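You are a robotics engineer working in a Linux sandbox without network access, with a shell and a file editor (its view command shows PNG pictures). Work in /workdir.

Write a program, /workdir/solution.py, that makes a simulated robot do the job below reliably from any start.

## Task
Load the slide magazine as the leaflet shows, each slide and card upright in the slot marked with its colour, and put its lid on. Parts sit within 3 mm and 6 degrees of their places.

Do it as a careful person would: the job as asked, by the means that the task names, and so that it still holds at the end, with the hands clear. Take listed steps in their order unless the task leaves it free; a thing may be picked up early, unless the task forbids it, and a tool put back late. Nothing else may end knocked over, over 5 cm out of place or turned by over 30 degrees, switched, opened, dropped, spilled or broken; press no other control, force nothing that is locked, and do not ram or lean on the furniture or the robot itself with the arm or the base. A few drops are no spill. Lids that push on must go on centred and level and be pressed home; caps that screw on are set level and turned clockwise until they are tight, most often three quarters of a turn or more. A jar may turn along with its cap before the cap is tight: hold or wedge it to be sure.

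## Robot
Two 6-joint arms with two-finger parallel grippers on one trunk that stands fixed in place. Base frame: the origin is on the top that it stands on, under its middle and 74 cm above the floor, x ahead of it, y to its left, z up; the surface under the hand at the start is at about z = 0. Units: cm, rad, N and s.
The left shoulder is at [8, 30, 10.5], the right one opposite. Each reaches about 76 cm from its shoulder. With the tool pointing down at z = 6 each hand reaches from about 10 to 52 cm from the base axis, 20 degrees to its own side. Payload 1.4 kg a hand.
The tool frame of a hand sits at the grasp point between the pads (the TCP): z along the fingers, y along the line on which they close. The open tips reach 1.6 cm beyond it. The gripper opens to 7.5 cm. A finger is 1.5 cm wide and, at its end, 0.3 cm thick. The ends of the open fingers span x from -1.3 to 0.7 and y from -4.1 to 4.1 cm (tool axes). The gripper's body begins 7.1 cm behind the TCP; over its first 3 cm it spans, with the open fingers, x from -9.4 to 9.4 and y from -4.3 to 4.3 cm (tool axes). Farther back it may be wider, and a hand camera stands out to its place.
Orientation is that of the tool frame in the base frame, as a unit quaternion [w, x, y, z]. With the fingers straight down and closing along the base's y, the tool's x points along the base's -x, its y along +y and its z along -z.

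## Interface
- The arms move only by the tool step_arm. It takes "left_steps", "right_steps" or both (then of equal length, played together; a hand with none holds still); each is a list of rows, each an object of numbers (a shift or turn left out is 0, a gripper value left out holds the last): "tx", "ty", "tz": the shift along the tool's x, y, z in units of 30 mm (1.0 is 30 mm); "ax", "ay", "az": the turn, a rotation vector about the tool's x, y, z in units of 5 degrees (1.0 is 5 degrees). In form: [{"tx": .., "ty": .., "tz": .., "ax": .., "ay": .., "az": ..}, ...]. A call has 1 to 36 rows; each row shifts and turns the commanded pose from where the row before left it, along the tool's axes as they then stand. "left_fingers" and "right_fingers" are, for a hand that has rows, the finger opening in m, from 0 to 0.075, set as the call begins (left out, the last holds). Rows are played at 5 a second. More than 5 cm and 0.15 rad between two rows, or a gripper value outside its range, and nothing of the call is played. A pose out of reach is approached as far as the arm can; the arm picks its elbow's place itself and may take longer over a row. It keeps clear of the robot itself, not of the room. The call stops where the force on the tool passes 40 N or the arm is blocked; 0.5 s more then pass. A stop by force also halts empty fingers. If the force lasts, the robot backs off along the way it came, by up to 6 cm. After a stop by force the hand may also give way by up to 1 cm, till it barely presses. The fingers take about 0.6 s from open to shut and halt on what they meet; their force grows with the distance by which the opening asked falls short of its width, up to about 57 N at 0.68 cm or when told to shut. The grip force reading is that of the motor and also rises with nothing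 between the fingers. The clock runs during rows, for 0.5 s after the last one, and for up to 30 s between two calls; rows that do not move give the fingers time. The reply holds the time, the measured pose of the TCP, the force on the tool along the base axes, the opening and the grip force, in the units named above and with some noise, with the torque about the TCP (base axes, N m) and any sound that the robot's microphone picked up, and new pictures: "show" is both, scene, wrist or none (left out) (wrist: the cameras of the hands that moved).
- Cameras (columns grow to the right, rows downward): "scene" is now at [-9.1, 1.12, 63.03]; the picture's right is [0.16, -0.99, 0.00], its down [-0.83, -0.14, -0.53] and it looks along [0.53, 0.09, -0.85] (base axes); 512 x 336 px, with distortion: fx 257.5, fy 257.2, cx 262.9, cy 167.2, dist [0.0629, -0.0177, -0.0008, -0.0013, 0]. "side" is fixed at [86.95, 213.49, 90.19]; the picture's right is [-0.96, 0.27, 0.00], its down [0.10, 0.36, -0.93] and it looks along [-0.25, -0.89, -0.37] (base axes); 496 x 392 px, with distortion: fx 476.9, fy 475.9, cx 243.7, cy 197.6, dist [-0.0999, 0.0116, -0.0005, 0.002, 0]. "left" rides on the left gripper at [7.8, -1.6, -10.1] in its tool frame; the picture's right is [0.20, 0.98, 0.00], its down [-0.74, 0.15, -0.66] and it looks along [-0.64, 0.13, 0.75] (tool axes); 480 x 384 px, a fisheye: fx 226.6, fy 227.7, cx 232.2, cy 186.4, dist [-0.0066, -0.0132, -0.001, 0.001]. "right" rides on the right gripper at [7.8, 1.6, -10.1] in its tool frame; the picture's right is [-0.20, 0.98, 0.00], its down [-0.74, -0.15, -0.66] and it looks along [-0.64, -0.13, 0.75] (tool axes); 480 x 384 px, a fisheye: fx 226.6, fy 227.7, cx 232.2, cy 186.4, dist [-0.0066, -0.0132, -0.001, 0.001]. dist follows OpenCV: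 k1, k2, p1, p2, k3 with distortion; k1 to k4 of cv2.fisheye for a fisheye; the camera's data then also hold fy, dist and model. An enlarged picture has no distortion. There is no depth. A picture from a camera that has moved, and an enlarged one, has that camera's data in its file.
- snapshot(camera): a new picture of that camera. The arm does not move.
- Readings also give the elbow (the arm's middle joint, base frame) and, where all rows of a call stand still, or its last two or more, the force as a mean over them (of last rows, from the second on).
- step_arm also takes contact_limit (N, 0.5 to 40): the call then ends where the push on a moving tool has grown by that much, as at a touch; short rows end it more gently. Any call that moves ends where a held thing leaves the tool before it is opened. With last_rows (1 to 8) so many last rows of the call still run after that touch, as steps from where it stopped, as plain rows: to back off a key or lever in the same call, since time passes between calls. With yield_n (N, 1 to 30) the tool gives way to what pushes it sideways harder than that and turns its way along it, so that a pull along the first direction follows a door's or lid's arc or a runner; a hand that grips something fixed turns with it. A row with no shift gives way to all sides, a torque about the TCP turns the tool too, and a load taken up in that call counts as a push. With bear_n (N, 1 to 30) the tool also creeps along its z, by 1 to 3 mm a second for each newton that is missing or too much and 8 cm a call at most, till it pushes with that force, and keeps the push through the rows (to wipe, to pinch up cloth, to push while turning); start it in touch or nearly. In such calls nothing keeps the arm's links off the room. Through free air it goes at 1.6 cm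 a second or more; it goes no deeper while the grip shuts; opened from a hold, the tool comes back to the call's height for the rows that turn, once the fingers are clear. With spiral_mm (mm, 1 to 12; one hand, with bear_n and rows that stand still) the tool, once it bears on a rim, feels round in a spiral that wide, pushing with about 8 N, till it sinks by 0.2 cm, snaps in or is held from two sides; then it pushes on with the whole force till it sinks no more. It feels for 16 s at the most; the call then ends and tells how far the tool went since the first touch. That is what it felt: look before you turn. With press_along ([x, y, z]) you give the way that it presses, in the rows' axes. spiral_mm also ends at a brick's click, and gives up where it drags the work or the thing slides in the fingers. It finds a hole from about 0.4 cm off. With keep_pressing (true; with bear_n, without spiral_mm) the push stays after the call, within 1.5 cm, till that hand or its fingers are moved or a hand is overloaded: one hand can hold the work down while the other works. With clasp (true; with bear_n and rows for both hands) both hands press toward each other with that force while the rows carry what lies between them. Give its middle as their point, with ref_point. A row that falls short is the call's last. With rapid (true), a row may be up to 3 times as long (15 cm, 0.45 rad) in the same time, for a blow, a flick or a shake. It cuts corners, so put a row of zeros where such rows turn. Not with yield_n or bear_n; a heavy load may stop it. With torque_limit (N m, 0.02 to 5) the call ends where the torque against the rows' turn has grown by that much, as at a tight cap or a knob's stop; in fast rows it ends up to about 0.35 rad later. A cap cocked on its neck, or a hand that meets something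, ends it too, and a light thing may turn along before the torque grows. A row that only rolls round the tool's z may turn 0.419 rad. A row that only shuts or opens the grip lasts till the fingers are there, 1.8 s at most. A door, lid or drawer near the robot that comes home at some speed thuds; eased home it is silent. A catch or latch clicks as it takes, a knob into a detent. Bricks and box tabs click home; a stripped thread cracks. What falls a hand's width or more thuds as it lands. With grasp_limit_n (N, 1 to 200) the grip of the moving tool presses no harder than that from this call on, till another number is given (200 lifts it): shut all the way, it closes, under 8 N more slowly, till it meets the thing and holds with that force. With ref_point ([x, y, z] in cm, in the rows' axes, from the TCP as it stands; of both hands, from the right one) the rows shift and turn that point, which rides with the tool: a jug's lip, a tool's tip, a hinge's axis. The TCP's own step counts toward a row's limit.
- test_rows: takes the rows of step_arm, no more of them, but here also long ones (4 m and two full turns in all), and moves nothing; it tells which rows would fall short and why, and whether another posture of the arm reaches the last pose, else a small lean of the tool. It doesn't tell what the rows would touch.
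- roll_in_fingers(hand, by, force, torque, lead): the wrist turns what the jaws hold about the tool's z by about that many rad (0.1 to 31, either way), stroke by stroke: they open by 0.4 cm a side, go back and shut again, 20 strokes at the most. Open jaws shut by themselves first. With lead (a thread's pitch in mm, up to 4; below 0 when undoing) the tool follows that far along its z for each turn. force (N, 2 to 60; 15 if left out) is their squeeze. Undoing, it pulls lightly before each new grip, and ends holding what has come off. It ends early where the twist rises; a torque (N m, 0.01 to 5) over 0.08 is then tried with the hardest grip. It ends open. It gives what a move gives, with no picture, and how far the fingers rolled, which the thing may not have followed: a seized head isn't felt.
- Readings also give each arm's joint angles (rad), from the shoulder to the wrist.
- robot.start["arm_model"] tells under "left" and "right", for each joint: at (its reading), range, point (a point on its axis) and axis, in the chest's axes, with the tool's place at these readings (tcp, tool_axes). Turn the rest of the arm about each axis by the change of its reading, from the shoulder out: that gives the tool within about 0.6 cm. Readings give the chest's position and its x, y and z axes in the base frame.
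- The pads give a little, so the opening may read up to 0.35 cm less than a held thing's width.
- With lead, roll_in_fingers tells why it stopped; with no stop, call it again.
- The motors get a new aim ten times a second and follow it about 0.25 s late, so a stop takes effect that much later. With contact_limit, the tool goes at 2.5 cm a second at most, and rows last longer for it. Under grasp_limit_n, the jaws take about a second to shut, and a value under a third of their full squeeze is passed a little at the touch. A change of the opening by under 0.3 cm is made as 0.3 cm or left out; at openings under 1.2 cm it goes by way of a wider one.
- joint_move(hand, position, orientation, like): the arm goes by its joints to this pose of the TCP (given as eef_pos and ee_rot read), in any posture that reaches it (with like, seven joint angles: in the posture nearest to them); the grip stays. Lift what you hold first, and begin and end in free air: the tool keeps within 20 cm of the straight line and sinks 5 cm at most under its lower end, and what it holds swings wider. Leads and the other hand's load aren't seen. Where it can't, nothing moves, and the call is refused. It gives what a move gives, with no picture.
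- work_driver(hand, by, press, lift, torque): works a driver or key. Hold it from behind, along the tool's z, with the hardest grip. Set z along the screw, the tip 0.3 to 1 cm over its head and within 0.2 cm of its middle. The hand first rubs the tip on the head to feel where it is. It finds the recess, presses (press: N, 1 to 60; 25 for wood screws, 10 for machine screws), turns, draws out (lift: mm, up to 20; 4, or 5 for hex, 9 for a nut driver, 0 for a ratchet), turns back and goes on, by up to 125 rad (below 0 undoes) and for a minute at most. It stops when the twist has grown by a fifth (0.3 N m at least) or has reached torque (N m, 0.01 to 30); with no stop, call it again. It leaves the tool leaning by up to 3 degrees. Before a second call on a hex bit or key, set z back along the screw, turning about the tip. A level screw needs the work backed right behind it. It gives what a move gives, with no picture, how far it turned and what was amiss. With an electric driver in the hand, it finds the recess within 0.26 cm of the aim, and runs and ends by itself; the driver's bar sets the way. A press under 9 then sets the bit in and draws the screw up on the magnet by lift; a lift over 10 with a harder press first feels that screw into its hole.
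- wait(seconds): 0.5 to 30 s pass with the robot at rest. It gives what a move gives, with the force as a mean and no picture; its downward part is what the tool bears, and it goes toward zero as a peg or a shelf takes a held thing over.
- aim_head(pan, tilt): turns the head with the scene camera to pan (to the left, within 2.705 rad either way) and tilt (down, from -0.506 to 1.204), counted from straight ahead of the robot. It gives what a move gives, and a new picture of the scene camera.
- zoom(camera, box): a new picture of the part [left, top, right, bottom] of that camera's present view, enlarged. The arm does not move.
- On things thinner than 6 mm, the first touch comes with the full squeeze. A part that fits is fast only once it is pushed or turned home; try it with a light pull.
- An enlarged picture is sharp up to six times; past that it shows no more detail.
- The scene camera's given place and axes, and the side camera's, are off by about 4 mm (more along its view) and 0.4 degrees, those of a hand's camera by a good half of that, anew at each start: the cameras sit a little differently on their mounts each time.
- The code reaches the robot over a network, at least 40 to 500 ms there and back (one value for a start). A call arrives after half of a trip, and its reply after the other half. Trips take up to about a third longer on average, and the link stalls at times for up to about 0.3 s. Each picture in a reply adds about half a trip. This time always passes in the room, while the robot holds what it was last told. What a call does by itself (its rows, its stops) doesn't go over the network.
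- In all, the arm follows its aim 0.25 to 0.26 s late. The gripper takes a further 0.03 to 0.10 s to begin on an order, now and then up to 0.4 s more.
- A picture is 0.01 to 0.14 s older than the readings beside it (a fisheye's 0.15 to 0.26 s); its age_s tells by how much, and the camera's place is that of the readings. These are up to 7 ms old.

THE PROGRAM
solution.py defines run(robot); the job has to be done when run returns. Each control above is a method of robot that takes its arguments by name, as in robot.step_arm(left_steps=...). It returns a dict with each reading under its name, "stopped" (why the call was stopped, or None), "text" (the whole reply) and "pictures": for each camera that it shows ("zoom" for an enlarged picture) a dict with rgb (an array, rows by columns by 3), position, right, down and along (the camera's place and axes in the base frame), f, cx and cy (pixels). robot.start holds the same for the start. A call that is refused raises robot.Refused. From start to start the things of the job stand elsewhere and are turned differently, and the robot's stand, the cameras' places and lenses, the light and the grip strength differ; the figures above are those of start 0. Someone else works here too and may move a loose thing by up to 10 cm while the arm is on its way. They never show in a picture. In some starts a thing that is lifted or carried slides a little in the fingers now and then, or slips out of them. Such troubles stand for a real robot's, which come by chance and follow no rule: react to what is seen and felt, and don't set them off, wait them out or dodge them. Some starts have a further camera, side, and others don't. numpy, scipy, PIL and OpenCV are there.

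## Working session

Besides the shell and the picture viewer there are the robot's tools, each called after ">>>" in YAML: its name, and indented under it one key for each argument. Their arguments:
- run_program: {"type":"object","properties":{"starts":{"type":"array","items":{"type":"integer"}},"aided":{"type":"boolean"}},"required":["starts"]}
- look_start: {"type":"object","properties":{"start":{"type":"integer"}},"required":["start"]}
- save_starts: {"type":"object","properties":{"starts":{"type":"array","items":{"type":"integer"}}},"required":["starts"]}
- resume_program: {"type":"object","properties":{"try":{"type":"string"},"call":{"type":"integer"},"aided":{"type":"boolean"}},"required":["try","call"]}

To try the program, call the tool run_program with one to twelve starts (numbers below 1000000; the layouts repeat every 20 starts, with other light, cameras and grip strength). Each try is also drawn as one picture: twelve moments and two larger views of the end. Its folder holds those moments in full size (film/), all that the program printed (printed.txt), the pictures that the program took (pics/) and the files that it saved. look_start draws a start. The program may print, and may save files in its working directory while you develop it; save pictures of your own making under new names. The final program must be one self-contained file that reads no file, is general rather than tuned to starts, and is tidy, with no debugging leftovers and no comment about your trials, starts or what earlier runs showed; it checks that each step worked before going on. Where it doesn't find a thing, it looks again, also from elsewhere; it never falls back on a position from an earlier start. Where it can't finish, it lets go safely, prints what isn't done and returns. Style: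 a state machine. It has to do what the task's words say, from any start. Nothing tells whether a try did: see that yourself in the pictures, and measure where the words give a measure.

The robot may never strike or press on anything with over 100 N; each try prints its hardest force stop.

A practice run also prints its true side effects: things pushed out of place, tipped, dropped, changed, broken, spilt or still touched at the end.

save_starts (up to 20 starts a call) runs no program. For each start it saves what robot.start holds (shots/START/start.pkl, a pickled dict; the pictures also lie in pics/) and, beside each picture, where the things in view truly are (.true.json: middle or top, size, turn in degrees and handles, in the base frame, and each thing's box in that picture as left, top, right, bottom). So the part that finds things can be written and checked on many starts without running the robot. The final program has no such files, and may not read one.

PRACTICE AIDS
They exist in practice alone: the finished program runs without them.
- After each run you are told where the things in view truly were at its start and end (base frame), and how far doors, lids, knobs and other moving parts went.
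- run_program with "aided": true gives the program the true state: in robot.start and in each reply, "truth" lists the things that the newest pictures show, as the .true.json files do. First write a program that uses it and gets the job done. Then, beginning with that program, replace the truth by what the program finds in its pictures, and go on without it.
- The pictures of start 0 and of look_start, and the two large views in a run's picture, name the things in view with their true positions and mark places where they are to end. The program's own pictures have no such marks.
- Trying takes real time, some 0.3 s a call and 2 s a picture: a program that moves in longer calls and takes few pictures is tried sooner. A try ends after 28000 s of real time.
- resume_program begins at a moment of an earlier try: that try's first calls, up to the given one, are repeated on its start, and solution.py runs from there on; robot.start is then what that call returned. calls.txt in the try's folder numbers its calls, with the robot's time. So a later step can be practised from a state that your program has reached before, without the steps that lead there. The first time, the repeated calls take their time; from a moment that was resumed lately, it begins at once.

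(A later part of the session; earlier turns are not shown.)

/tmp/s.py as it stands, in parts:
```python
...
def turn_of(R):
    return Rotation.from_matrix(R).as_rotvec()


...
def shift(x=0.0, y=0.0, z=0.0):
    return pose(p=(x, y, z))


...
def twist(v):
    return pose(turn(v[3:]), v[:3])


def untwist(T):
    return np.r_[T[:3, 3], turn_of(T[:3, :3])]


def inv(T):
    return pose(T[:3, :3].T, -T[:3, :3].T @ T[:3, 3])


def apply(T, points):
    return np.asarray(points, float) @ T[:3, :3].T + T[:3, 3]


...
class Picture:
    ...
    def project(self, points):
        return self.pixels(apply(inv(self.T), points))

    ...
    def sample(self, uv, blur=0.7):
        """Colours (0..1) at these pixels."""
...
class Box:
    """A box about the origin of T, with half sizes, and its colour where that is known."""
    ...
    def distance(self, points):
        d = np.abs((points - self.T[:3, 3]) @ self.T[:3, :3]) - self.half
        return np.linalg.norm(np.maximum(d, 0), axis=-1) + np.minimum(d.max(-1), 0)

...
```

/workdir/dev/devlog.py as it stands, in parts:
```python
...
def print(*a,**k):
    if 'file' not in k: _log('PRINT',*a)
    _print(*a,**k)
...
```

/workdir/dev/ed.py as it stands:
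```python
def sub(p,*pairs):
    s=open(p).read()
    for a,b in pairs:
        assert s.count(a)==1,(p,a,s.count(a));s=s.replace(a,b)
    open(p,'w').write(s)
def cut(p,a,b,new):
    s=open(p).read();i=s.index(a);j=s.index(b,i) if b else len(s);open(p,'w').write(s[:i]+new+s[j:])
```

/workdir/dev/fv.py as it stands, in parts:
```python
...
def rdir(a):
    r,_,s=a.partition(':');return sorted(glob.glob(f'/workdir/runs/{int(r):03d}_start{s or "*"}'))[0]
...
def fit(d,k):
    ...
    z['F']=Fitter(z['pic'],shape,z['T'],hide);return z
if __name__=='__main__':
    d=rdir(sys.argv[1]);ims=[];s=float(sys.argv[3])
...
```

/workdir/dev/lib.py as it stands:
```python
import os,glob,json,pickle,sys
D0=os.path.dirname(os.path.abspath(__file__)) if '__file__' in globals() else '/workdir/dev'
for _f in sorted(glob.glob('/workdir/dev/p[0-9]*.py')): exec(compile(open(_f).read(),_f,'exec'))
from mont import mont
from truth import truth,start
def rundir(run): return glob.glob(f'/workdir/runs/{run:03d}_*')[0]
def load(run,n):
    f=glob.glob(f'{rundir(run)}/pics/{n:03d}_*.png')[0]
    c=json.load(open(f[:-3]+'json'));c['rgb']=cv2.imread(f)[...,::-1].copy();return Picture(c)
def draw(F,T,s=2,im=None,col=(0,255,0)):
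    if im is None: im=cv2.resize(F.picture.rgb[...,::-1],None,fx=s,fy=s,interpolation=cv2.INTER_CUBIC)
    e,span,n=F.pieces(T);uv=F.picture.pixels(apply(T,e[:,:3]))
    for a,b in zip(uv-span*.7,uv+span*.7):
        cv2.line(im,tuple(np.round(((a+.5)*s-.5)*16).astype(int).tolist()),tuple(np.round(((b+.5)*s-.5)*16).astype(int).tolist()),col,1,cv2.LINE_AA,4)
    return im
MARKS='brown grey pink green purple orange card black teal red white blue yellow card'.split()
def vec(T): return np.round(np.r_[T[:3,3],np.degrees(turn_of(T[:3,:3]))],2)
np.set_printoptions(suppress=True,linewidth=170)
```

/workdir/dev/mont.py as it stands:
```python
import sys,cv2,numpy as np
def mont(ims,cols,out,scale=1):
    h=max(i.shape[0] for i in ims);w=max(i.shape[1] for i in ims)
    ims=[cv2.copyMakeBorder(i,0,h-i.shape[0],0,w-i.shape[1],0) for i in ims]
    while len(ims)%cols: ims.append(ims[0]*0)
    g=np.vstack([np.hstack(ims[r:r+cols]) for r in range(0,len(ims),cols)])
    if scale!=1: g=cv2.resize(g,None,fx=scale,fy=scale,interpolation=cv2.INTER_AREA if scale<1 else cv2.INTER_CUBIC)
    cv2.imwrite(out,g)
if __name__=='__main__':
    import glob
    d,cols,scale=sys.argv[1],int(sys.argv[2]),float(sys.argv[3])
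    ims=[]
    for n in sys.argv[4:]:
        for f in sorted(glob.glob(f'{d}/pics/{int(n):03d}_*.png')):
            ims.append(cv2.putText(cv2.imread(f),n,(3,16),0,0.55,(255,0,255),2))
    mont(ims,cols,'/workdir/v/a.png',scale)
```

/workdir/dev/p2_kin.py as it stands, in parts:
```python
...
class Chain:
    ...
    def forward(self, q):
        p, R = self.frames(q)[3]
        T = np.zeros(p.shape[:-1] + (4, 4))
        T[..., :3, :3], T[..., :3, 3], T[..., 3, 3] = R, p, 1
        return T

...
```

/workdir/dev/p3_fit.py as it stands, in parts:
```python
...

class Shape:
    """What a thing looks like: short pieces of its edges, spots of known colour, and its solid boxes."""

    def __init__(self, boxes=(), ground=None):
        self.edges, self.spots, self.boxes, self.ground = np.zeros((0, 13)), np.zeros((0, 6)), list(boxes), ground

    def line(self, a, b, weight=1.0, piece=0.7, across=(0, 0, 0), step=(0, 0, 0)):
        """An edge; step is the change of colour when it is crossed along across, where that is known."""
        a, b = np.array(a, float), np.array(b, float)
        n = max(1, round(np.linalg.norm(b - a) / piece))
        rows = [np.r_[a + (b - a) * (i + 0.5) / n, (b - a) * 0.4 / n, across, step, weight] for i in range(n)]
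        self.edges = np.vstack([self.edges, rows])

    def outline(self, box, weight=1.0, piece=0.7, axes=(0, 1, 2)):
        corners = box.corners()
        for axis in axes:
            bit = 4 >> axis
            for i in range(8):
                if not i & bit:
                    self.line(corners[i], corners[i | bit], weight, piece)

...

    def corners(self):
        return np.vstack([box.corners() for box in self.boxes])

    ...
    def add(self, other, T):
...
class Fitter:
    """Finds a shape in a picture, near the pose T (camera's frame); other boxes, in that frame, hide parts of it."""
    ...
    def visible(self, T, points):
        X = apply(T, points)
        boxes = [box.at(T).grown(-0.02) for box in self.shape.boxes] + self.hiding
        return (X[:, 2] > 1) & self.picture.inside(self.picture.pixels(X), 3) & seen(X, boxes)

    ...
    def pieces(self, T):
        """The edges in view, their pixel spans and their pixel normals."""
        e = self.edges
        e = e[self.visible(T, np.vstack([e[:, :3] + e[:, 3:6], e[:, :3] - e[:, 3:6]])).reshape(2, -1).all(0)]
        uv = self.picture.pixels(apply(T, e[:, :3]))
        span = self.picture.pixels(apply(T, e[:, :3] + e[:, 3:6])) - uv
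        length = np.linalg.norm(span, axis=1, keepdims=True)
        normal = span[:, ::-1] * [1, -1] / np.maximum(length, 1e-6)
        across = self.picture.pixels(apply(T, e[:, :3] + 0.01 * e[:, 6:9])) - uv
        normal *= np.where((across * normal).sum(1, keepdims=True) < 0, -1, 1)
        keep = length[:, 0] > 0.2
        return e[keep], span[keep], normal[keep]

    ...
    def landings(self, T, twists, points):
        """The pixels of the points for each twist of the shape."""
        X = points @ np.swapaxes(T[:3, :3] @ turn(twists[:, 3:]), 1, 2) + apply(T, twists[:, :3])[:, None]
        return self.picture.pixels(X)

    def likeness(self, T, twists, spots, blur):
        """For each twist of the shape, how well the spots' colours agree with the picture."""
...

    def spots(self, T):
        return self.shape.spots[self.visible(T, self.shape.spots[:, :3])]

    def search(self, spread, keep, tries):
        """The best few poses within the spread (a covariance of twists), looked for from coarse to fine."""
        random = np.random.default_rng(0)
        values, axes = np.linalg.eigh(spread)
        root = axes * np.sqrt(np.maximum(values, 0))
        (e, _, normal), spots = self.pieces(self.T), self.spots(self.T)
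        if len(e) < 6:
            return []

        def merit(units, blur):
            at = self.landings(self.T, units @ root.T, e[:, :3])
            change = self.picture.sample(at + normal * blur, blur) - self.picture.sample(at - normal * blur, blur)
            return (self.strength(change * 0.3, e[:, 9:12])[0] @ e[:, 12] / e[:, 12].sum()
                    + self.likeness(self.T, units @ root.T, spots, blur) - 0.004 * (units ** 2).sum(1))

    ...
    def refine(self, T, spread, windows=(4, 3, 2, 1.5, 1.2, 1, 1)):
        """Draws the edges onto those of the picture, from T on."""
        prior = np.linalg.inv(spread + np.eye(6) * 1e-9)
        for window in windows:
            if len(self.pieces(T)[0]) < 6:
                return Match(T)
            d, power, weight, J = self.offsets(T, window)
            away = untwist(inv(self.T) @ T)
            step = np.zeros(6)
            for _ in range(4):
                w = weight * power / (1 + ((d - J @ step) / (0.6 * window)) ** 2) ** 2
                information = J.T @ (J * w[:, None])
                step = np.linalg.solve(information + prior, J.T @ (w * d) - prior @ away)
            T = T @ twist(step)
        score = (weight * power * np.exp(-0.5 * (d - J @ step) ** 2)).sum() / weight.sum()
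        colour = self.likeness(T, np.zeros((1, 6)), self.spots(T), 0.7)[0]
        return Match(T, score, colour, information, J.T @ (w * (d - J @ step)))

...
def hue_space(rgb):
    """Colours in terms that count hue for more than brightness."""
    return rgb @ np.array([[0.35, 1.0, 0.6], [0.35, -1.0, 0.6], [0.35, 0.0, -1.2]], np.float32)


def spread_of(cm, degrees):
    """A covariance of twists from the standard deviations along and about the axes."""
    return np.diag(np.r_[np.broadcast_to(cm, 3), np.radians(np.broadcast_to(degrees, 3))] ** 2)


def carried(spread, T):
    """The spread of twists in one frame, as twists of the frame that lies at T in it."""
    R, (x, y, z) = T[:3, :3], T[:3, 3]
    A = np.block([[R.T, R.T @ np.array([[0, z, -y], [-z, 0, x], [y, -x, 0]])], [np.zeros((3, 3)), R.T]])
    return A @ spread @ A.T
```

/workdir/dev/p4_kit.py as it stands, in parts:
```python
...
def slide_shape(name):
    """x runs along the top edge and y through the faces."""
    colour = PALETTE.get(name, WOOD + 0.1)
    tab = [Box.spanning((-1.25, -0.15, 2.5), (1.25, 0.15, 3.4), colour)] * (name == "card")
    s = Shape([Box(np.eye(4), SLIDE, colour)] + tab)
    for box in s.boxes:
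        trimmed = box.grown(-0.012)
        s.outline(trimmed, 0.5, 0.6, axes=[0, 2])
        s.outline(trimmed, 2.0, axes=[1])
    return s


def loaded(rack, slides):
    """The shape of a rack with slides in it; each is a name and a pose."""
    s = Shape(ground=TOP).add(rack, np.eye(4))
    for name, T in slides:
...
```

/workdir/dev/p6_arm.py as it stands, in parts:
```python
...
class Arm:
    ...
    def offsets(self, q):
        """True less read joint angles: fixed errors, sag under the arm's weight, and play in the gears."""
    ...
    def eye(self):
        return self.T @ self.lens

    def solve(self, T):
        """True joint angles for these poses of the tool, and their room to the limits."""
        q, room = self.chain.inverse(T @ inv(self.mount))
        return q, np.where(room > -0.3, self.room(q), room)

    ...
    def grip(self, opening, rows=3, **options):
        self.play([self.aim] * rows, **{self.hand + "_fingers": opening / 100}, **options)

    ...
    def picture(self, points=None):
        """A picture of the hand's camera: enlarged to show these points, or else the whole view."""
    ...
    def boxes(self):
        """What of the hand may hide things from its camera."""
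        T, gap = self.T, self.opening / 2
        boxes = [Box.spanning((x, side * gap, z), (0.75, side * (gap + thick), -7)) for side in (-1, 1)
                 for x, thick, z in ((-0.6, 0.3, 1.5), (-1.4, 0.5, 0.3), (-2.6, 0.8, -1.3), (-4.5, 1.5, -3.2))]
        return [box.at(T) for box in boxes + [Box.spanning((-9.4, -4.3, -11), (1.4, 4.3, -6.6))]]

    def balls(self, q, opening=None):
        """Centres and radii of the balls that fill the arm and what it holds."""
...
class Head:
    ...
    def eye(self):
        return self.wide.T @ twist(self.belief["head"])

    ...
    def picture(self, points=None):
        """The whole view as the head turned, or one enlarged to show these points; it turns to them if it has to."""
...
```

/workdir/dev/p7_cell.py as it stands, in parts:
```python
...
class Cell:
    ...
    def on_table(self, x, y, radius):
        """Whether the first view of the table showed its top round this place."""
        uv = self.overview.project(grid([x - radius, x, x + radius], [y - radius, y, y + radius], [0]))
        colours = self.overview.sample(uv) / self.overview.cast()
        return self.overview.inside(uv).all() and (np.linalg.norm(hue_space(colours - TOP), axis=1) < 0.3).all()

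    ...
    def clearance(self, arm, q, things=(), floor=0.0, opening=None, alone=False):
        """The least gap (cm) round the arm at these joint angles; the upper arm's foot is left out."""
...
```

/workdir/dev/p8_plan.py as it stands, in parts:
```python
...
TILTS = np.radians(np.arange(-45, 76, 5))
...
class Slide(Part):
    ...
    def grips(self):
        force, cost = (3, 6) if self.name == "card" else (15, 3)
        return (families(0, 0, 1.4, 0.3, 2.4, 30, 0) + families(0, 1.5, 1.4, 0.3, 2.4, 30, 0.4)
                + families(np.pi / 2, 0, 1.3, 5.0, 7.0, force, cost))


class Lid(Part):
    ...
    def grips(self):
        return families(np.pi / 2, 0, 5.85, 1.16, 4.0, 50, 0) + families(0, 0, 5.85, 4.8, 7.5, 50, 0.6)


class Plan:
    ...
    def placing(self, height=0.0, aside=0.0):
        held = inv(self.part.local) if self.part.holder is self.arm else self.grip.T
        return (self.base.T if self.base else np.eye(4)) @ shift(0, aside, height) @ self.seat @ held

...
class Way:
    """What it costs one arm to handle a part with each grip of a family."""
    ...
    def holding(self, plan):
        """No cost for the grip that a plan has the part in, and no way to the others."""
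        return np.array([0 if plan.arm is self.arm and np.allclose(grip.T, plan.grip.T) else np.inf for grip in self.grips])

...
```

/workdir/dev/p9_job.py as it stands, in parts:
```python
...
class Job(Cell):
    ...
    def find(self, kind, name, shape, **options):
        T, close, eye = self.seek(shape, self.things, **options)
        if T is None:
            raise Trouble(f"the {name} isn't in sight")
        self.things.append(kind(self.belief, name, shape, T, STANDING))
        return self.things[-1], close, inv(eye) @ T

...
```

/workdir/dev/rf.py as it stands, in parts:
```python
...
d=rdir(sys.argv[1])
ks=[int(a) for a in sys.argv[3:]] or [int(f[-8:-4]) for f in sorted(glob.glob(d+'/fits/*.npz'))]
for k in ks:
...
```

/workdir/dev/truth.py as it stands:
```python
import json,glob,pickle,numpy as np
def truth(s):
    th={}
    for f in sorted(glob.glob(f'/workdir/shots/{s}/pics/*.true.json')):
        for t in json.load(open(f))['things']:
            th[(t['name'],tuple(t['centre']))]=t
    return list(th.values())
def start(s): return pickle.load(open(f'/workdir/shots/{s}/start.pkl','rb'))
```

View /workdir/v/a.png

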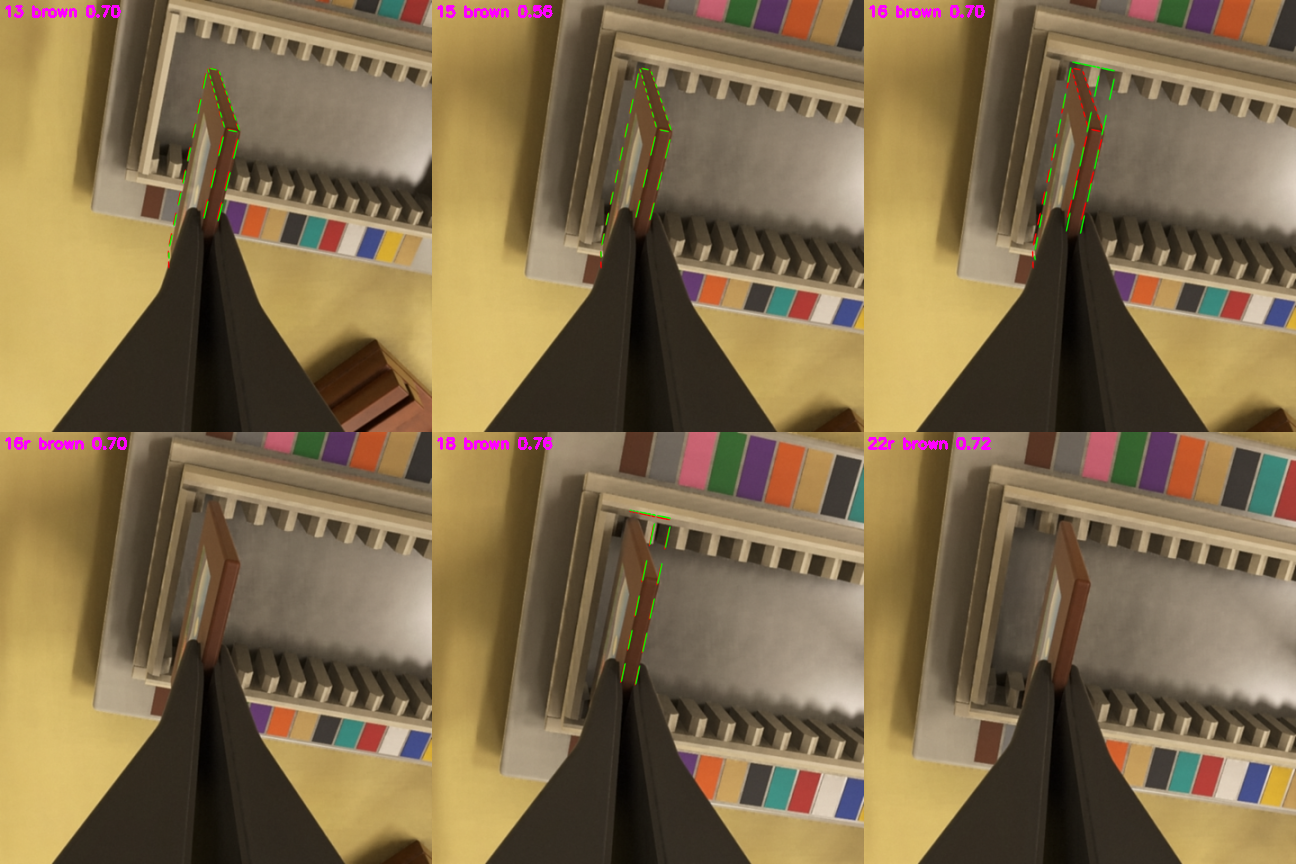

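```bash
cd /workdir/dev; cat > cp.py <<'E'
"""load a checkpoint"""
from lib import *
class U(pickle.Unpickler):
    def persistent_load(s,k): return None if k=='robot' else globals()[k]
def cp(run,start,n): return U(open(f'/workdir/runs/{run:03d}_start{start}/cp/{n}.pkl','rb')).load()
E
cat > t.py <<'E'
from cp import *
j=cp(20,2,97);p=j.plan;a=p.arm
print(np.round(a.chain.limits,2),np.round(a.offsets(a.read),3))
print(np.round(a.solve(p.placing(1.4))[0],2),a.solve(p.placing(1.4))[1],a.solve(p.placing(3.6))[1])
for w in [Way(j,p.part,a,g) for g in p.part.grips()]:
    print(np.round(w.seating.min(1),1),w.holding(p).min(), [round(np.degrees(t)) for t,c in zip(TILTS,w.seating.min(0)) if c<np.inf])
im=j.overview.rgb[...,::-1].copy();im=cv2.resize(im,None,fx=2,fy=2)
for x in range(0,70,4):
  for y in range(-70,80,4):
    uv=j.overview.project(np.array([[x,y,0.]]))[0]*2
    cv2.circle(im,(int(uv[0]),int(uv[1])),2,(0,160,0) if j.on_table(x,y,5.5) else (0,0,255),-1)
cv2.imwrite('/workdir/v/a.png',im)
E
python3 t.py
```

```text
[[-2.58  3.02]
 [-1.54  2.06]
 [ 0.03  3.05]
 [-1.54  1.54]
 [ 0.03  3.11]
 [-2.06  2.06]] [ 0.001 -0.005  0.004 -0.046  0.013 -0.024]
[-0.47  0.02  2.09  1.18  1.24  1.16] 0.30969970852358597 0.21981848332667964
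[inf inf] 0.0 []
[inf inf] inf []
[inf inf] inf []
[inf inf] inf []
[inf 0.8] inf [50, 55, 60, 65, 70]
[0.8 inf] inf [50, 55, 60, 65, 70]
```

View /workdir/v/a.png

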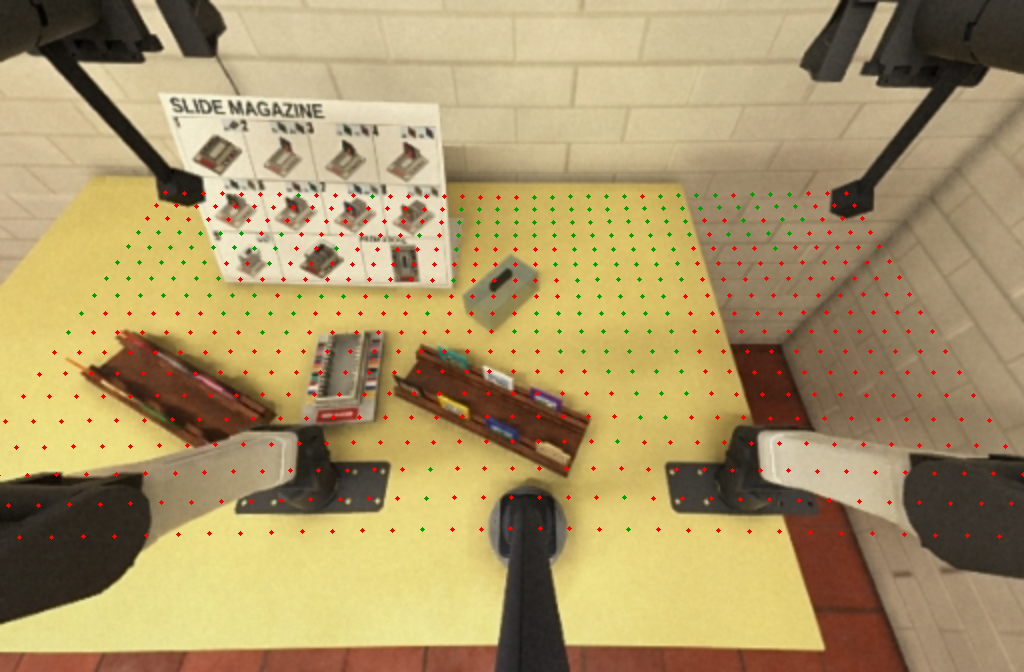

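```bash
cd /workdir/dev; cat > t.py <<'E'
from cp import *
j=cp(20,2,97);p=j.plan;a=p.arm
def inner(a,q):
    c,r=a.balls(q);own,orad=c[:5],r[:5]
    d=np.linalg.norm(c[13:,None]-own[None],axis=-1)-orad-r[13:,None]
    i,k=np.unravel_index(d.argmin(),d.shape)
    b=Box(shift(*a.chain.foot),(4.2,4.2,7)).distance(c[5:])-r[5:]
    return round(d.min(),2),i,k,np.round(apply(inv(a.chain.forward(q)),c[13+i]),1),round(b.min(),2),b.argmin()+5
for h in (1.4,2.4,3.6,6):
  for y in (0,-.5):
    q=a.solve(p.placing(h,y))[0];print(h,y,np.round(q,2),inner(a,q),j.clearance(a,q,[t for t in j.things if t is not p.part]).round(2))
print(vec(p.part.local),vec(inv(p.grip.T)))
E
python3 t.py; sed -n 50,56p ../runs/020_start2/calls.txt; python3 -c "
import cv2,numpy as np
a=[cv2.imread(f'/workdir/runs/020_start2/film/{n}.png') for n in ('04_79s','06_119s')]
print(a[0].shape);cv2.imwrite('/workdir/v/a.png',np.hstack([cv2.resize(i[:,:i.shape[1]*6//10],None,fx=2,fy=2) for i in a]))"
```

```text
1.4 0 [-0.47  0.02  2.09  1.18  1.24  1.16] (np.float64(12.82), np.int64(11), np.int64(0), array([-0.7,  3.1, -8.6]), np.float64(16.17), np.int64(21)) -0.5
1.4 -0.5 [-0.48  0.01  2.11  1.18  1.24  1.15] (np.float64(12.4), np.int64(11), np.int64(0), array([-0.7,  3.1, -8.6]), np.float64(15.73), np.int64(21)) -0.5
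2.4 0 [-0.47  0.01  2.06  1.22  1.24  1.16] (np.float64(12.92), np.int64(11), np.int64(1), array([-0.7,  3.1, -8.6]), np.float64(16.62), np.int64(21)) 0.09
2.4 -0.5 [-0.48 -0.01  2.08  1.22  1.24  1.15] (np.float64(12.55), np.int64(11), np.int64(0), array([-0.7,  3.1, -8.6]), np.float64(16.19), np.int64(21)) 0.09
3.6 0 [-0.47  0.    2.02  1.27  1.24  1.16] (np.float64(12.89), np.int64(11), np.int64(1), array([-0.7,  3.1, -8.6]), np.float64(17.22), np.int64(21)) 1.21
3.6 -0.5 [-0.48 -0.02  2.04  1.27  1.24  1.15] (np.float64(12.55), np.int64(11), np.int64(1), array([-0.7,  3.1, -8.6]), np.float64(16.8), np.int64(21)) 1.21
6 0 [-0.47 -0.01  1.94  1.37  1.24  1.16] (np.float64(13.01), np.int64(11), np.int64(1), array([-0.7,  3.1, -8.6]), np.float64(18.55), np.int64(18)) 3.6
6 -0.5 [-0.48 -0.03  1.96  1.37  1.24  1.15] (np.float64(12.66), np.int64(11), np.int64(1), array([-0.7,  3.1, -8.6]), np.float64(18.14), np.int64(47)) 3.6
[   0.37    0.      2.94 -177.04   -0.14  -32.44] [ -0.18   0.     3.09 179.32   0.    15.69]
50 93.9 s zoom
51 94.5 s zoom
52 96.5 s step_arm
53 98.0 s step_arm
54 99.5 s step_arm
55 101.0 s step_arm
56 102.5 s step_arm
(400, 640, 3)
```

View /workdir/v/a.png

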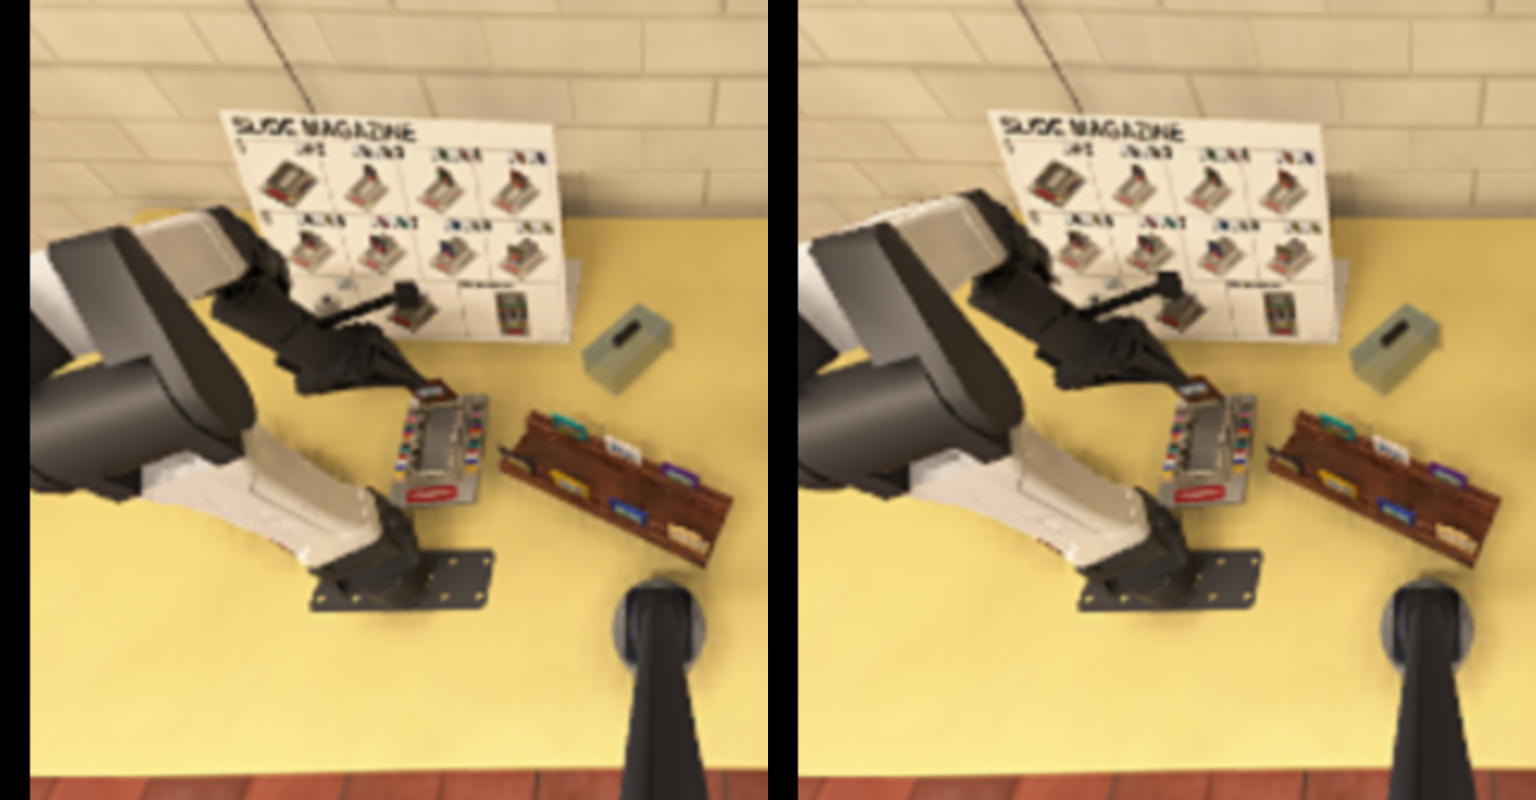

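```bash
cd /workdir/dev; grep -E "nudge|dip|ALIGN" ../runs/020_start2/log.txt | sed -n 27,60p | sed -E 's/\[[-0-9. ]+\] -> \[[-0-9. ]+\]//' | cut -c1-150; cat > t.py <<'E'
from cp import *
for n in (23,97,101):
  j=cp(20,2,n);a=j.arms[0];print(np.round((a.aim-a.read)*1000),np.round(a.lag*1000).tolist(),a.way)
print(a.reply['text'])
E
python3 t.py
```

```text
[72 130s]     nudge  [ 4 -1  0  0  3 11] lag [  5  33  11 -40   9  -4] [ 14   7   7 -38  25  14] [-0.8, 2.4, 5.7]
[73 132s]     dip 0.98  [ -2  18 -10  14 -10   1] lag [ 14   7   7 -38  25  14] [  6  40  17 -22  16   4] [-15  13] [-1.9, 2.3, 9.7]
[76 135s] ALIGN left brown op=0.23 off=[ 0.24 -0.25  3.47 -1.57 -1.83  0.37]
[80 140s]     nudge  [ 18  12  11 -19   2   3] lag [ 17   6  28 -59  11  15] [ 10   8  -3 -32   4   2] [-2.3, 0.2, 0.5]
[81 142s]     nudge  [-4 -8  2 -1  3  3] lag [ 10   8  -3 -32   4   2] [ -7 -24  -5 -40   2  11] [-0.2, -1.1, -0.8]
[82 144s]     nudge  [ -6 -15   1   0  -6   0] lag [ -7 -24  -5 -40   2  11] [ -5 -12  -6 -42   7  16] [0.3, -1.3, 0.1]
[83 145s]     nudge  [-5  5 -1  2 -5 -2] lag [ -5 -12  -6 -42   7  16] [ -3  13  -5 -44  11   7] [-1.3, -1.8, 1.7]
[84 146s]     nudge  [0 0 0 0 0 2] lag [ -3  13  -5 -44  11   7] [ -2   7  -5 -42  16   3] [0.5, -0.9, 2.2]
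[85 149s]     dip 0.86  [-1 33 -1  3 -3  0] lag [ -2   7  -5 -42  16   3] [ -2  20  -4 -12  10   3] [-15  14] [-0.4, -2.0, 1.2]
[86 150s]     dip 0.43  [-1 16  1  0 -3  0] lag [ -2  20  -4 -12  10   3] [-1 18 -4 -9  9  3] [-15  14] [-1.2, -2.0, 1.2]
[87 154s]     nudge  [ 9  1 -1 -8  7 -9] lag [-1 18 -4 -9  9  3] [  9   7  -4 -50  23  -6] [-1.2, -1.0, 1.3]
[88 156s]     nudge  [-1  5 -1  0  0 -7] lag [  9   7  -4 -50  23  -6] [  4  18  -3 -50  29  -8] [-2.3, -0.5, 4.1]
[89 159s]     nudge  [ 0  4 -2  2  1 -1] lag [  4  18  -3 -50  29  -8] [  4  23   0 -52  33  -3] [-2.1, -1.6, 5.0]
[  9.   5. -15.  -9. -13.  13.] [[-7.0, -15.0, -18.0, -13.0, -11.0, -9.0], [6.0, 12.0, 13.0, 11.0, 13.0, 11.0]] [ 1.  1. -1. -1. -1.  1.]
[  5.  -4. -24. -17.   9. -12.] [[-5.0, -15.0, -20.0, -17.0, -10.0, -10.0], [7.0, 14.0, 15.0, 15.0, 11.0, 10.0]] [ 1. -1. -1. -1.  1. -1.]
[  5.  -4. -24. -17.   9. -12.] [[-5.0, -15.0, -20.0, -17.0, -10.0, -10.0], [7.0, 14.0, 15.0, 15.0, 11.0, 10.0]] [ 1. -1. -1. -1.  1. -1.]
clock: 169.4
left_eef_pos: [33.72, 29.65, 43.65]
left_ee_rot: [0.607, -0.002, 0.795, -0.01]
left_ft_force: [-0.7, 0.7, -1.8]
left_mean force: [0.01, 1.06, -1.95]
left_wrist_torque: [-0.03, 0.05, 0.02]
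left_opening: 0.23
left_gripper_force: 28.5
left_joint angles: [0.005, -0.456, 0.0, 1.349, 0.944, 1.564, 0.017]
left_elbow: [-3.6, 30.1, 34.2]
right_eef_pos: [34.01, -30.14, 44.48]
right_ee_rot: [0.622, 0.002, 0.783, -0.007]
right_ft_force: [-0.3, -0.1, 0.0]
right_mean force: [-0.17, 0.0, 0.03]
right_wrist_torque: [0.01, 0.02, 0.03]
right_opening: 7.49
right_gripper_force: 0.2
right_joint angles: [0.005, -0.463, 0.0, 1.356, 0.902, 1.587, -0.003]
right_elbow: [-3.77, -30.01, 34.1]
left joints allow a turn about the tool's z of: [2.094, -2.094]
chest position: [0.01, 0.0, 10.5]
chest axes: [[1.0, 0.0, 0.0], [0.0, 1.0, 0.0], [0.0, 0.0, 1.0]]
head pan, tilt: [-0.002, 1.0]
```

```bash
cd /workdir/dev; awk '/ALIGN/{getline; if ($0 ~ /creep/) getline; print}' ../runs/020_start8/log.txt | cut -c1-110; ks=$(awk '/ALIGN/{getline; if ($0 ~ /creep/) getline; print}' ../runs/020_start8/log.txt | grep -o '#[0-9]*' | tr -d '#' | sed 's/$/r/' | sed -n '1,12p;15,16p'); python3 fv.py 20:8 5 0.62 $ks
```

```text
[37 63s]   #12   brown    s=0.81 c=0.00 n=20 d=[-0.01 -0.01 -0.   -0.02  0.08  0.04] sd=[0.06 0.03 0.05] x2=0
[61 99s]   #27   grey     s=0.76 c=0.00 n=18 d=[ 0.   -0.    0.    0.    0.   -0.03] sd=[0.05 0.03 0.04] x2=0
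[84 133s]   #43   pink     s=0.74 c=0.00 n=18 d=[-0.   -0.    0.   -0.02  0.02 -0.04] sd=[0.05 0.03 0.05] x2=0
[106 166s]   #57   green    s=0.69 c=0.00 n=20 d=[-0.    0.   -0.   -0.    0.01 -0.03] sd=[0.06 0.03 0.06] x2=
[130 209s]   #72   purple   s=0.71 c=0.00 n=17 d=[ 0.    0.01  0.01  0.01  0.01 -0.01] sd=[0.06 0.03 0.06] x2=
[156 249s]   #87   orange   s=0.73 c=0.00 n=16 d=[ 0.   -0.01 -0.   -0.03 -0.02 -0.02] sd=[0.05 0.03 0.04] x2=
[180 292s]   #105   card     s=0.69 c=0.00 n=20 d=[ 0.    0.01  0.01 -0.05  0.13 -0.01] sd=[0.05 0.03 0.05] x2
[203 326s]   #119   black    s=0.78 c=0.00 n=21 d=[-0.02  0.01 -0.01  0.08  0.04 -0.01] sd=[0.03 0.04 0.04] x2
[225 363s]   #134   teal     s=0.69 c=0.00 n=20 d=[ 0.01 -0.    0.   -0.01 -0.02  0.02] sd=[0.05 0.03 0.06] x2
[251 401s]   #149   red      s=0.82 c=0.00 n=16 d=[ 0.01  0.   -0.   -0.02 -0.02 -0.04] sd=[0.04 0.03 0.04] x2
[273 441s]   #165   white    s=0.78 c=0.00 n=17 d=[-0.    0.    0.01 -0.01  0.04 -0.04] sd=[0.05 0.03 0.06] x2
[297 483s]   #179   blue     s=0.77 c=0.00 n=21 d=[ 0.   -0.    0.    0.01  0.04  0.03] sd=[0.05 0.03 0.06] x2
[307 495s]   #183   blue     s=0.79 c=0.00 n=20 d=[-0.    0.    0.01  0.04  0.05  0.04] sd=[0.05 0.03 0.05] x2
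[318 509s]   #187   blue     s=0.76 c=0.00 n=20 d=[-0.   -0.    0.    0.01  0.07  0.01] sd=[0.05 0.03 0.05] x2
[342 550s]   #201   yellow   s=0.79 c=0.00 n=20 d=[-0.    0.    0.01 -0.    0.02  0.01] sd=[0.05 0.03 0.06] x2
[365 583s]   #215   card     s=0.70 c=0.00 n=20 d=[-0.    0.    0.    0.02  0.06 -0.02] sd=[0.05 0.03 0.05] x2
[389 620s]   #231   lid      s=0.60 c=0.85 n=93 d=[-0.01  0.    0.01  0.1   0.08  0.06] sd=[0.03 0.03 0.03] x2
```

View /workdir/v/a.png

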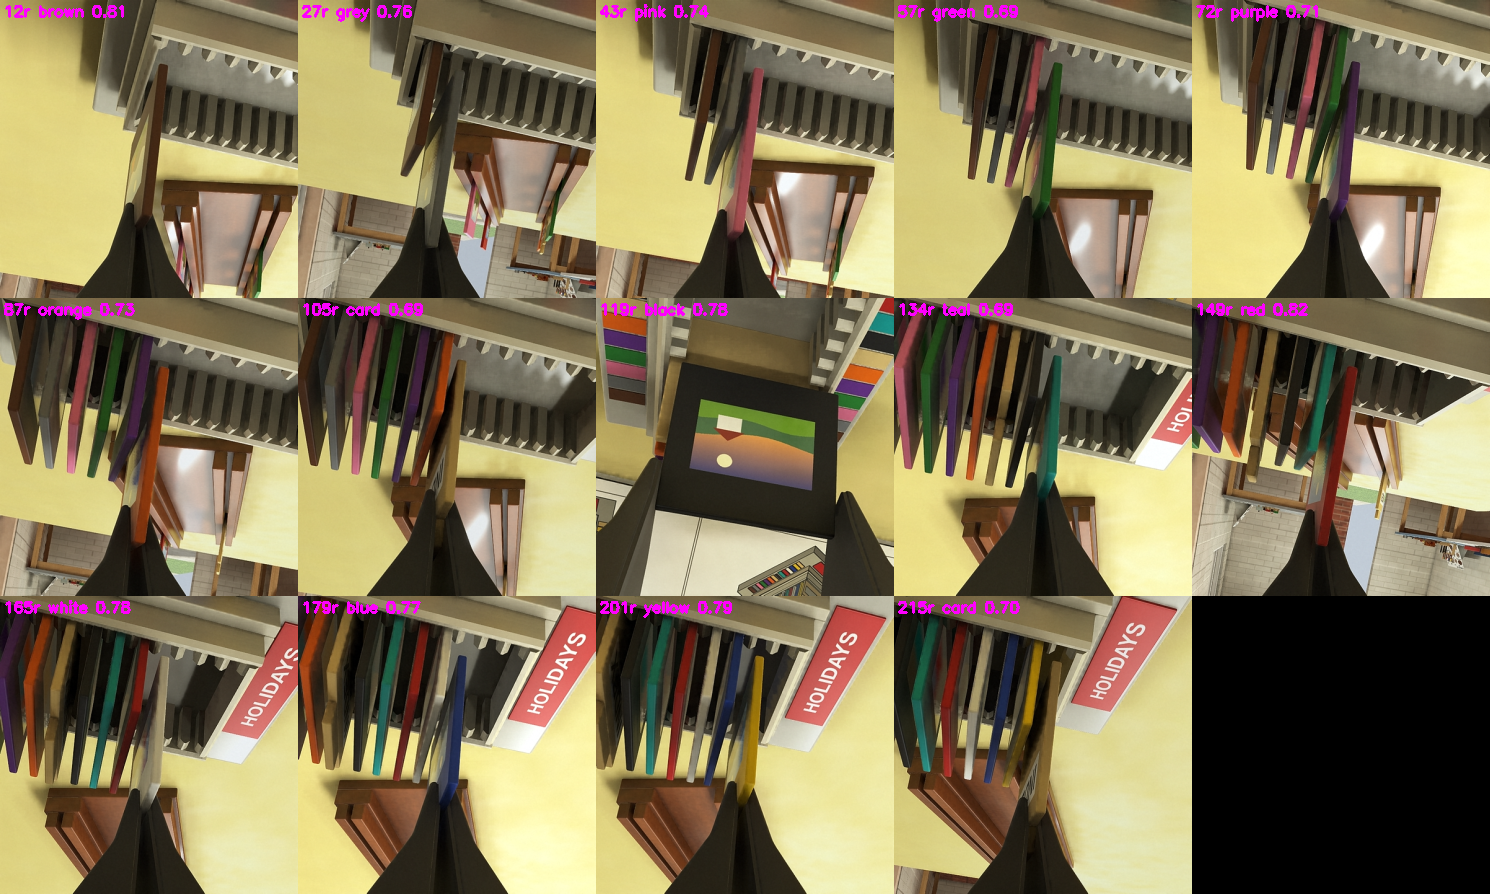

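```bash
cd /workdir/dev; cp -r /workdir/dev /tmp/dev_bak1; cat > held.py <<'E'
"""held-slide fits: false alarms and detection of simulated slips"""
from fv import *
def cases():
    out=[]
    for r,last in (('20:8',999),('20:2',15),('15:8',999),('15:2',999))+tuple((a,9999) for a in os.environ.get('MORE','').split()):
        d=rdir(r);seen_=set()
        for f in sorted(glob.glob(d+'/fits/*.npz')):
            k=int(f[-8:-4]);z=np.load(f)
            if k>last or not z['held'] or str(z['name'])=='lid' or int(z['n']) in seen_: continue
            seen_.add(int(z['n']))
            if abs(inv(z['T'])[1,3])>3: continue
            out.append((r,k))
    return out
def decide(F,S,W):
    m=F.find(S);away=untwist(inv(F.T)@m.T);unl=away@np.linalg.solve(S,away)>30
    w=F.find(S+W);return m,w,unl
def one(c):
    r,k=c;z=fit(rdir(r),k);F=z['F'];S=z['S'];ref=F.refine(F.T,S).T;rng=np.random.default_rng(k);P=shift(0,0,2.1)
    W=carried(spread_of([.4,0,.4],[0,float(os.environ.get('ROT',8)),0]),inv(P));res=[]
    for t in range(3):
        slip=np.eye(4) if t==0 else P@twist(np.r_[rng.normal()*.3,0,rng.normal()*.4,0,np.radians(rng.normal()*4),0])@inv(P)
        T=ref@inv(slip);m,w,unl=decide(Fitter(F.picture,F.shape,T,F.hiding),S,W)
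        e=lambda X:np.r_[(apply(inv(ref)@X,(0,0,-2.5))-(0,0,-2.5))[[0,2]],np.degrees(turn_of((inv(ref)@X)[:3,:3])[1])]
        res.append(np.r_[t,m.score,m.colour,w.score,w.colour,unl,e(m.T),e(w.T)])
    return res
if __name__=='__main__':
    from multiprocessing import Pool
    cs=cases();t=time.time()
    with Pool(2) as p: R=np.array(p.map(one,cs))
    pickle.dump((cs,R),open('/tmp/held.pkl','wb'))
    bad=lambda e:(np.abs(e)>[.2,.35,2.5]).any(-1)
    gain=R[...,3]+R[...,4]-R[...,1]-R[...,2];bm,bw=bad(R[...,6:9]),bad(R[...,9:12])
    print(len(cs),'cases',round(time.time()-t),'s; still: wide off',bw[:,0].sum(),'gains',np.sort(gain[:,0][bw[:,0]]).round(2)[-8:])
    for th in (0,.04,.08,.12):
        use=gain>np.where(R[...,5]>0,-.05,th);b=np.where(use,bw,bm)
        print(th,'false',b[:,0].sum(),'slips: narrow off',bm[:,1:].sum(),'left off',b[:,1:].sum(),'of which wide off',(b&bw)[:,1:].sum())
E
python3 held.py
```

```text
168 cases 64 s; still: wide off 2 gains [0.09 0.12]
0 false 2 slips: narrow off 291 left off 40 of which wide off 39
0.04 false 2 slips: narrow off 291 left off 41 of which wide off 39
0.08 false 2 slips: narrow off 291 left off 43 of which wide off 39
0.12 false 1 slips: narrow off 291 left off 47 of which wide off 39
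```

```bash
cd /workdir/dev; python3 - <<'E'
from ed import *
sub('p3_fit.py',
('''    """What a thing looks like: short pieces of its edges, spots of known colour, and its solid boxes."""

    def __init__(self, boxes=(), ground=None):
        self.edges, self.spots, self.boxes, self.ground = np.zeros((0, 13)), np.zeros((0, 6)), list(boxes), ground
''','''    """What a thing looks like: short pieces of its edges, spots of known colour, pairs of like spots, and its boxes."""

    def __init__(self, boxes=(), ground=None):
        self.edges, self.spots, self.pairs = np.zeros((0, 13)), np.zeros((0, 6)), np.zeros((0, 2, 3))
        self.boxes, self.ground = list(boxes), ground
'''),
('''    def corners(self):
        return np.vstack([box.corners()''','''    def plain(self, a, b):
        """A strip of one colour."""
        points = np.linspace(a, b, 1 + round(np.linalg.norm(np.subtract(b, a)) / 0.25))
        self.pairs = np.vstack([self.pairs, np.stack([points[:-2], points[2:]], 1)])

    def corners(self):
        return np.vstack([box.corners()'''),
('''        keep = length[:, 0] > 0.2
''','''        X, along = apply(T, e[:, :3]), e[:, 3:6] @ T[:3, :3].T
        facing = np.linalg.norm(np.cross(X, along), axis=1) / np.linalg.norm(X, axis=1) / np.linalg.norm(along, axis=1)
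        e[:, 12] *= np.minimum(1, 1.5 * facing)
        keep = length[:, 0] > 0.2
'''),
('''    def spots(self, T):
        return self.shape.spots[self.visible(T, self.shape.spots[:, :3])]
''','''    def roughness(self, T, twists, pairs):
        """For each twist of the shape, how much the colours differ that should be alike."""
        got = self.picture.sample(self.landings(T, twists, pairs.reshape(-1, 3)), 1.0)
        change = (hue_space(got[:, ::2] - got[:, 1::2]) ** 2).sum(-1)
        return LAM * (change / (change + SIG ** 2)).sum(1)

    def marks(self, T):
        """The spots and the pairs in view."""
        spots, pairs = self.shape.spots, self.shape.pairs
        return spots[self.visible(T, spots[:, :3])], pairs[self.visible(T, pairs.reshape(-1, 3)).reshape(-1, 2).all(1)]
'''),
('''(e, _, normal), spots = self.pieces(self.T), self.spots(self.T)''','''(e, _, normal), (spots, pairs) = self.pieces(self.T), self.marks(self.T)'''),
('''            at = self.landings(self.T, units @ root.T, e[:, :3])
''','''            twists = units @ root.T
            at = self.landings(self.T, twists, e[:, :3])
'''),
('''[0] @ e[:, 12] / e[:, 12].sum()
                    + self.likeness(self.T, units @ root.T, spots, blur) - 0.004 * (units ** 2).sum(1))''',
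'''[0] @ e[:, 12] / e[:, 12].sum() - 0.004 * (units ** 2).sum(1)
                    + self.likeness(self.T, twists, spots, blur) - self.roughness(self.T, twists, pairs))'''),
('''        colour = self.likeness(T, np.zeros((1, 6)), self.spots(T), 0.7)[0]
''','''        (spots, pairs), still = self.marks(T), np.zeros((1, 6))
        colour = self.likeness(T, still, spots, 0.7)[0] - self.roughness(T, still, pairs)[0]
'''),
('class Shape:','import os\nLAM,SIG=float(os.environ.get("LAM",.06)),float(os.environ.get("SIG",.06))\nclass Shape:'))
sub('p4_kit.py',
('''        s.outline(trimmed, 2.0, axes=[1])
    return s
''','''        s.outline(trimmed, 2.0, axes=[1])
    for side in (-1, 1):
        s.plain((side * 2.5, 0, -2.35), (side * 2.5, 0, 2.35))
    for a, b, z in ((-2.35, -1.35, 2.5), (1.35, 2.35, 2.5), (-1.1, 1.1, 3.4)) if tab else ((-2.35, 2.35, 2.5),):
        s.plain((a, 0, z), (b, 0, z))
    return s
'''))
E
for v in "0 .06" ".06 .06" ".06 .12"; do set -- $v; echo $v; LAM=$1 SIG=$2 python3 held.py; done
```

```text
0 .06
168 cases 72 s; still: wide off 3 gains [0.04 0.09 0.12]
0 false 3 slips: narrow off 291 left off 50 of which wide off 50
0.04 false 2 slips: narrow off 291 left off 50 of which wide off 50
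0.08 false 2 slips: narrow off 291 left off 55 of which wide off 49
0.12 false 1 slips: narrow off 291 left off 57 of which wide off 49
.06 .06
168 cases 84 s; still: wide off 0 gains []
0 false 0 slips: narrow off 291 left off 62 of which wide off 62
0.04 false 0 slips: narrow off 291 left off 64 of which wide off 62
0.08 false 0 slips: narrow off 291 left off 66 of which wide off 61
0.12 false 0 slips: narrow off 291 left off 67 of which wide off 60
.06 .12
168 cases 85 s; still: wide off 1 gains [0.11]
0 false 1 slips: narrow off 291 left off 63 of which wide off 62
0.04 false 1 slips: narrow off 291 left off 63 of which wide off 62
0.08 false 1 slips: narrow off 291 left off 64 of which wide off 60
0.12 false 0 slips: narrow off 291 left off 65 of which wide off 60
```

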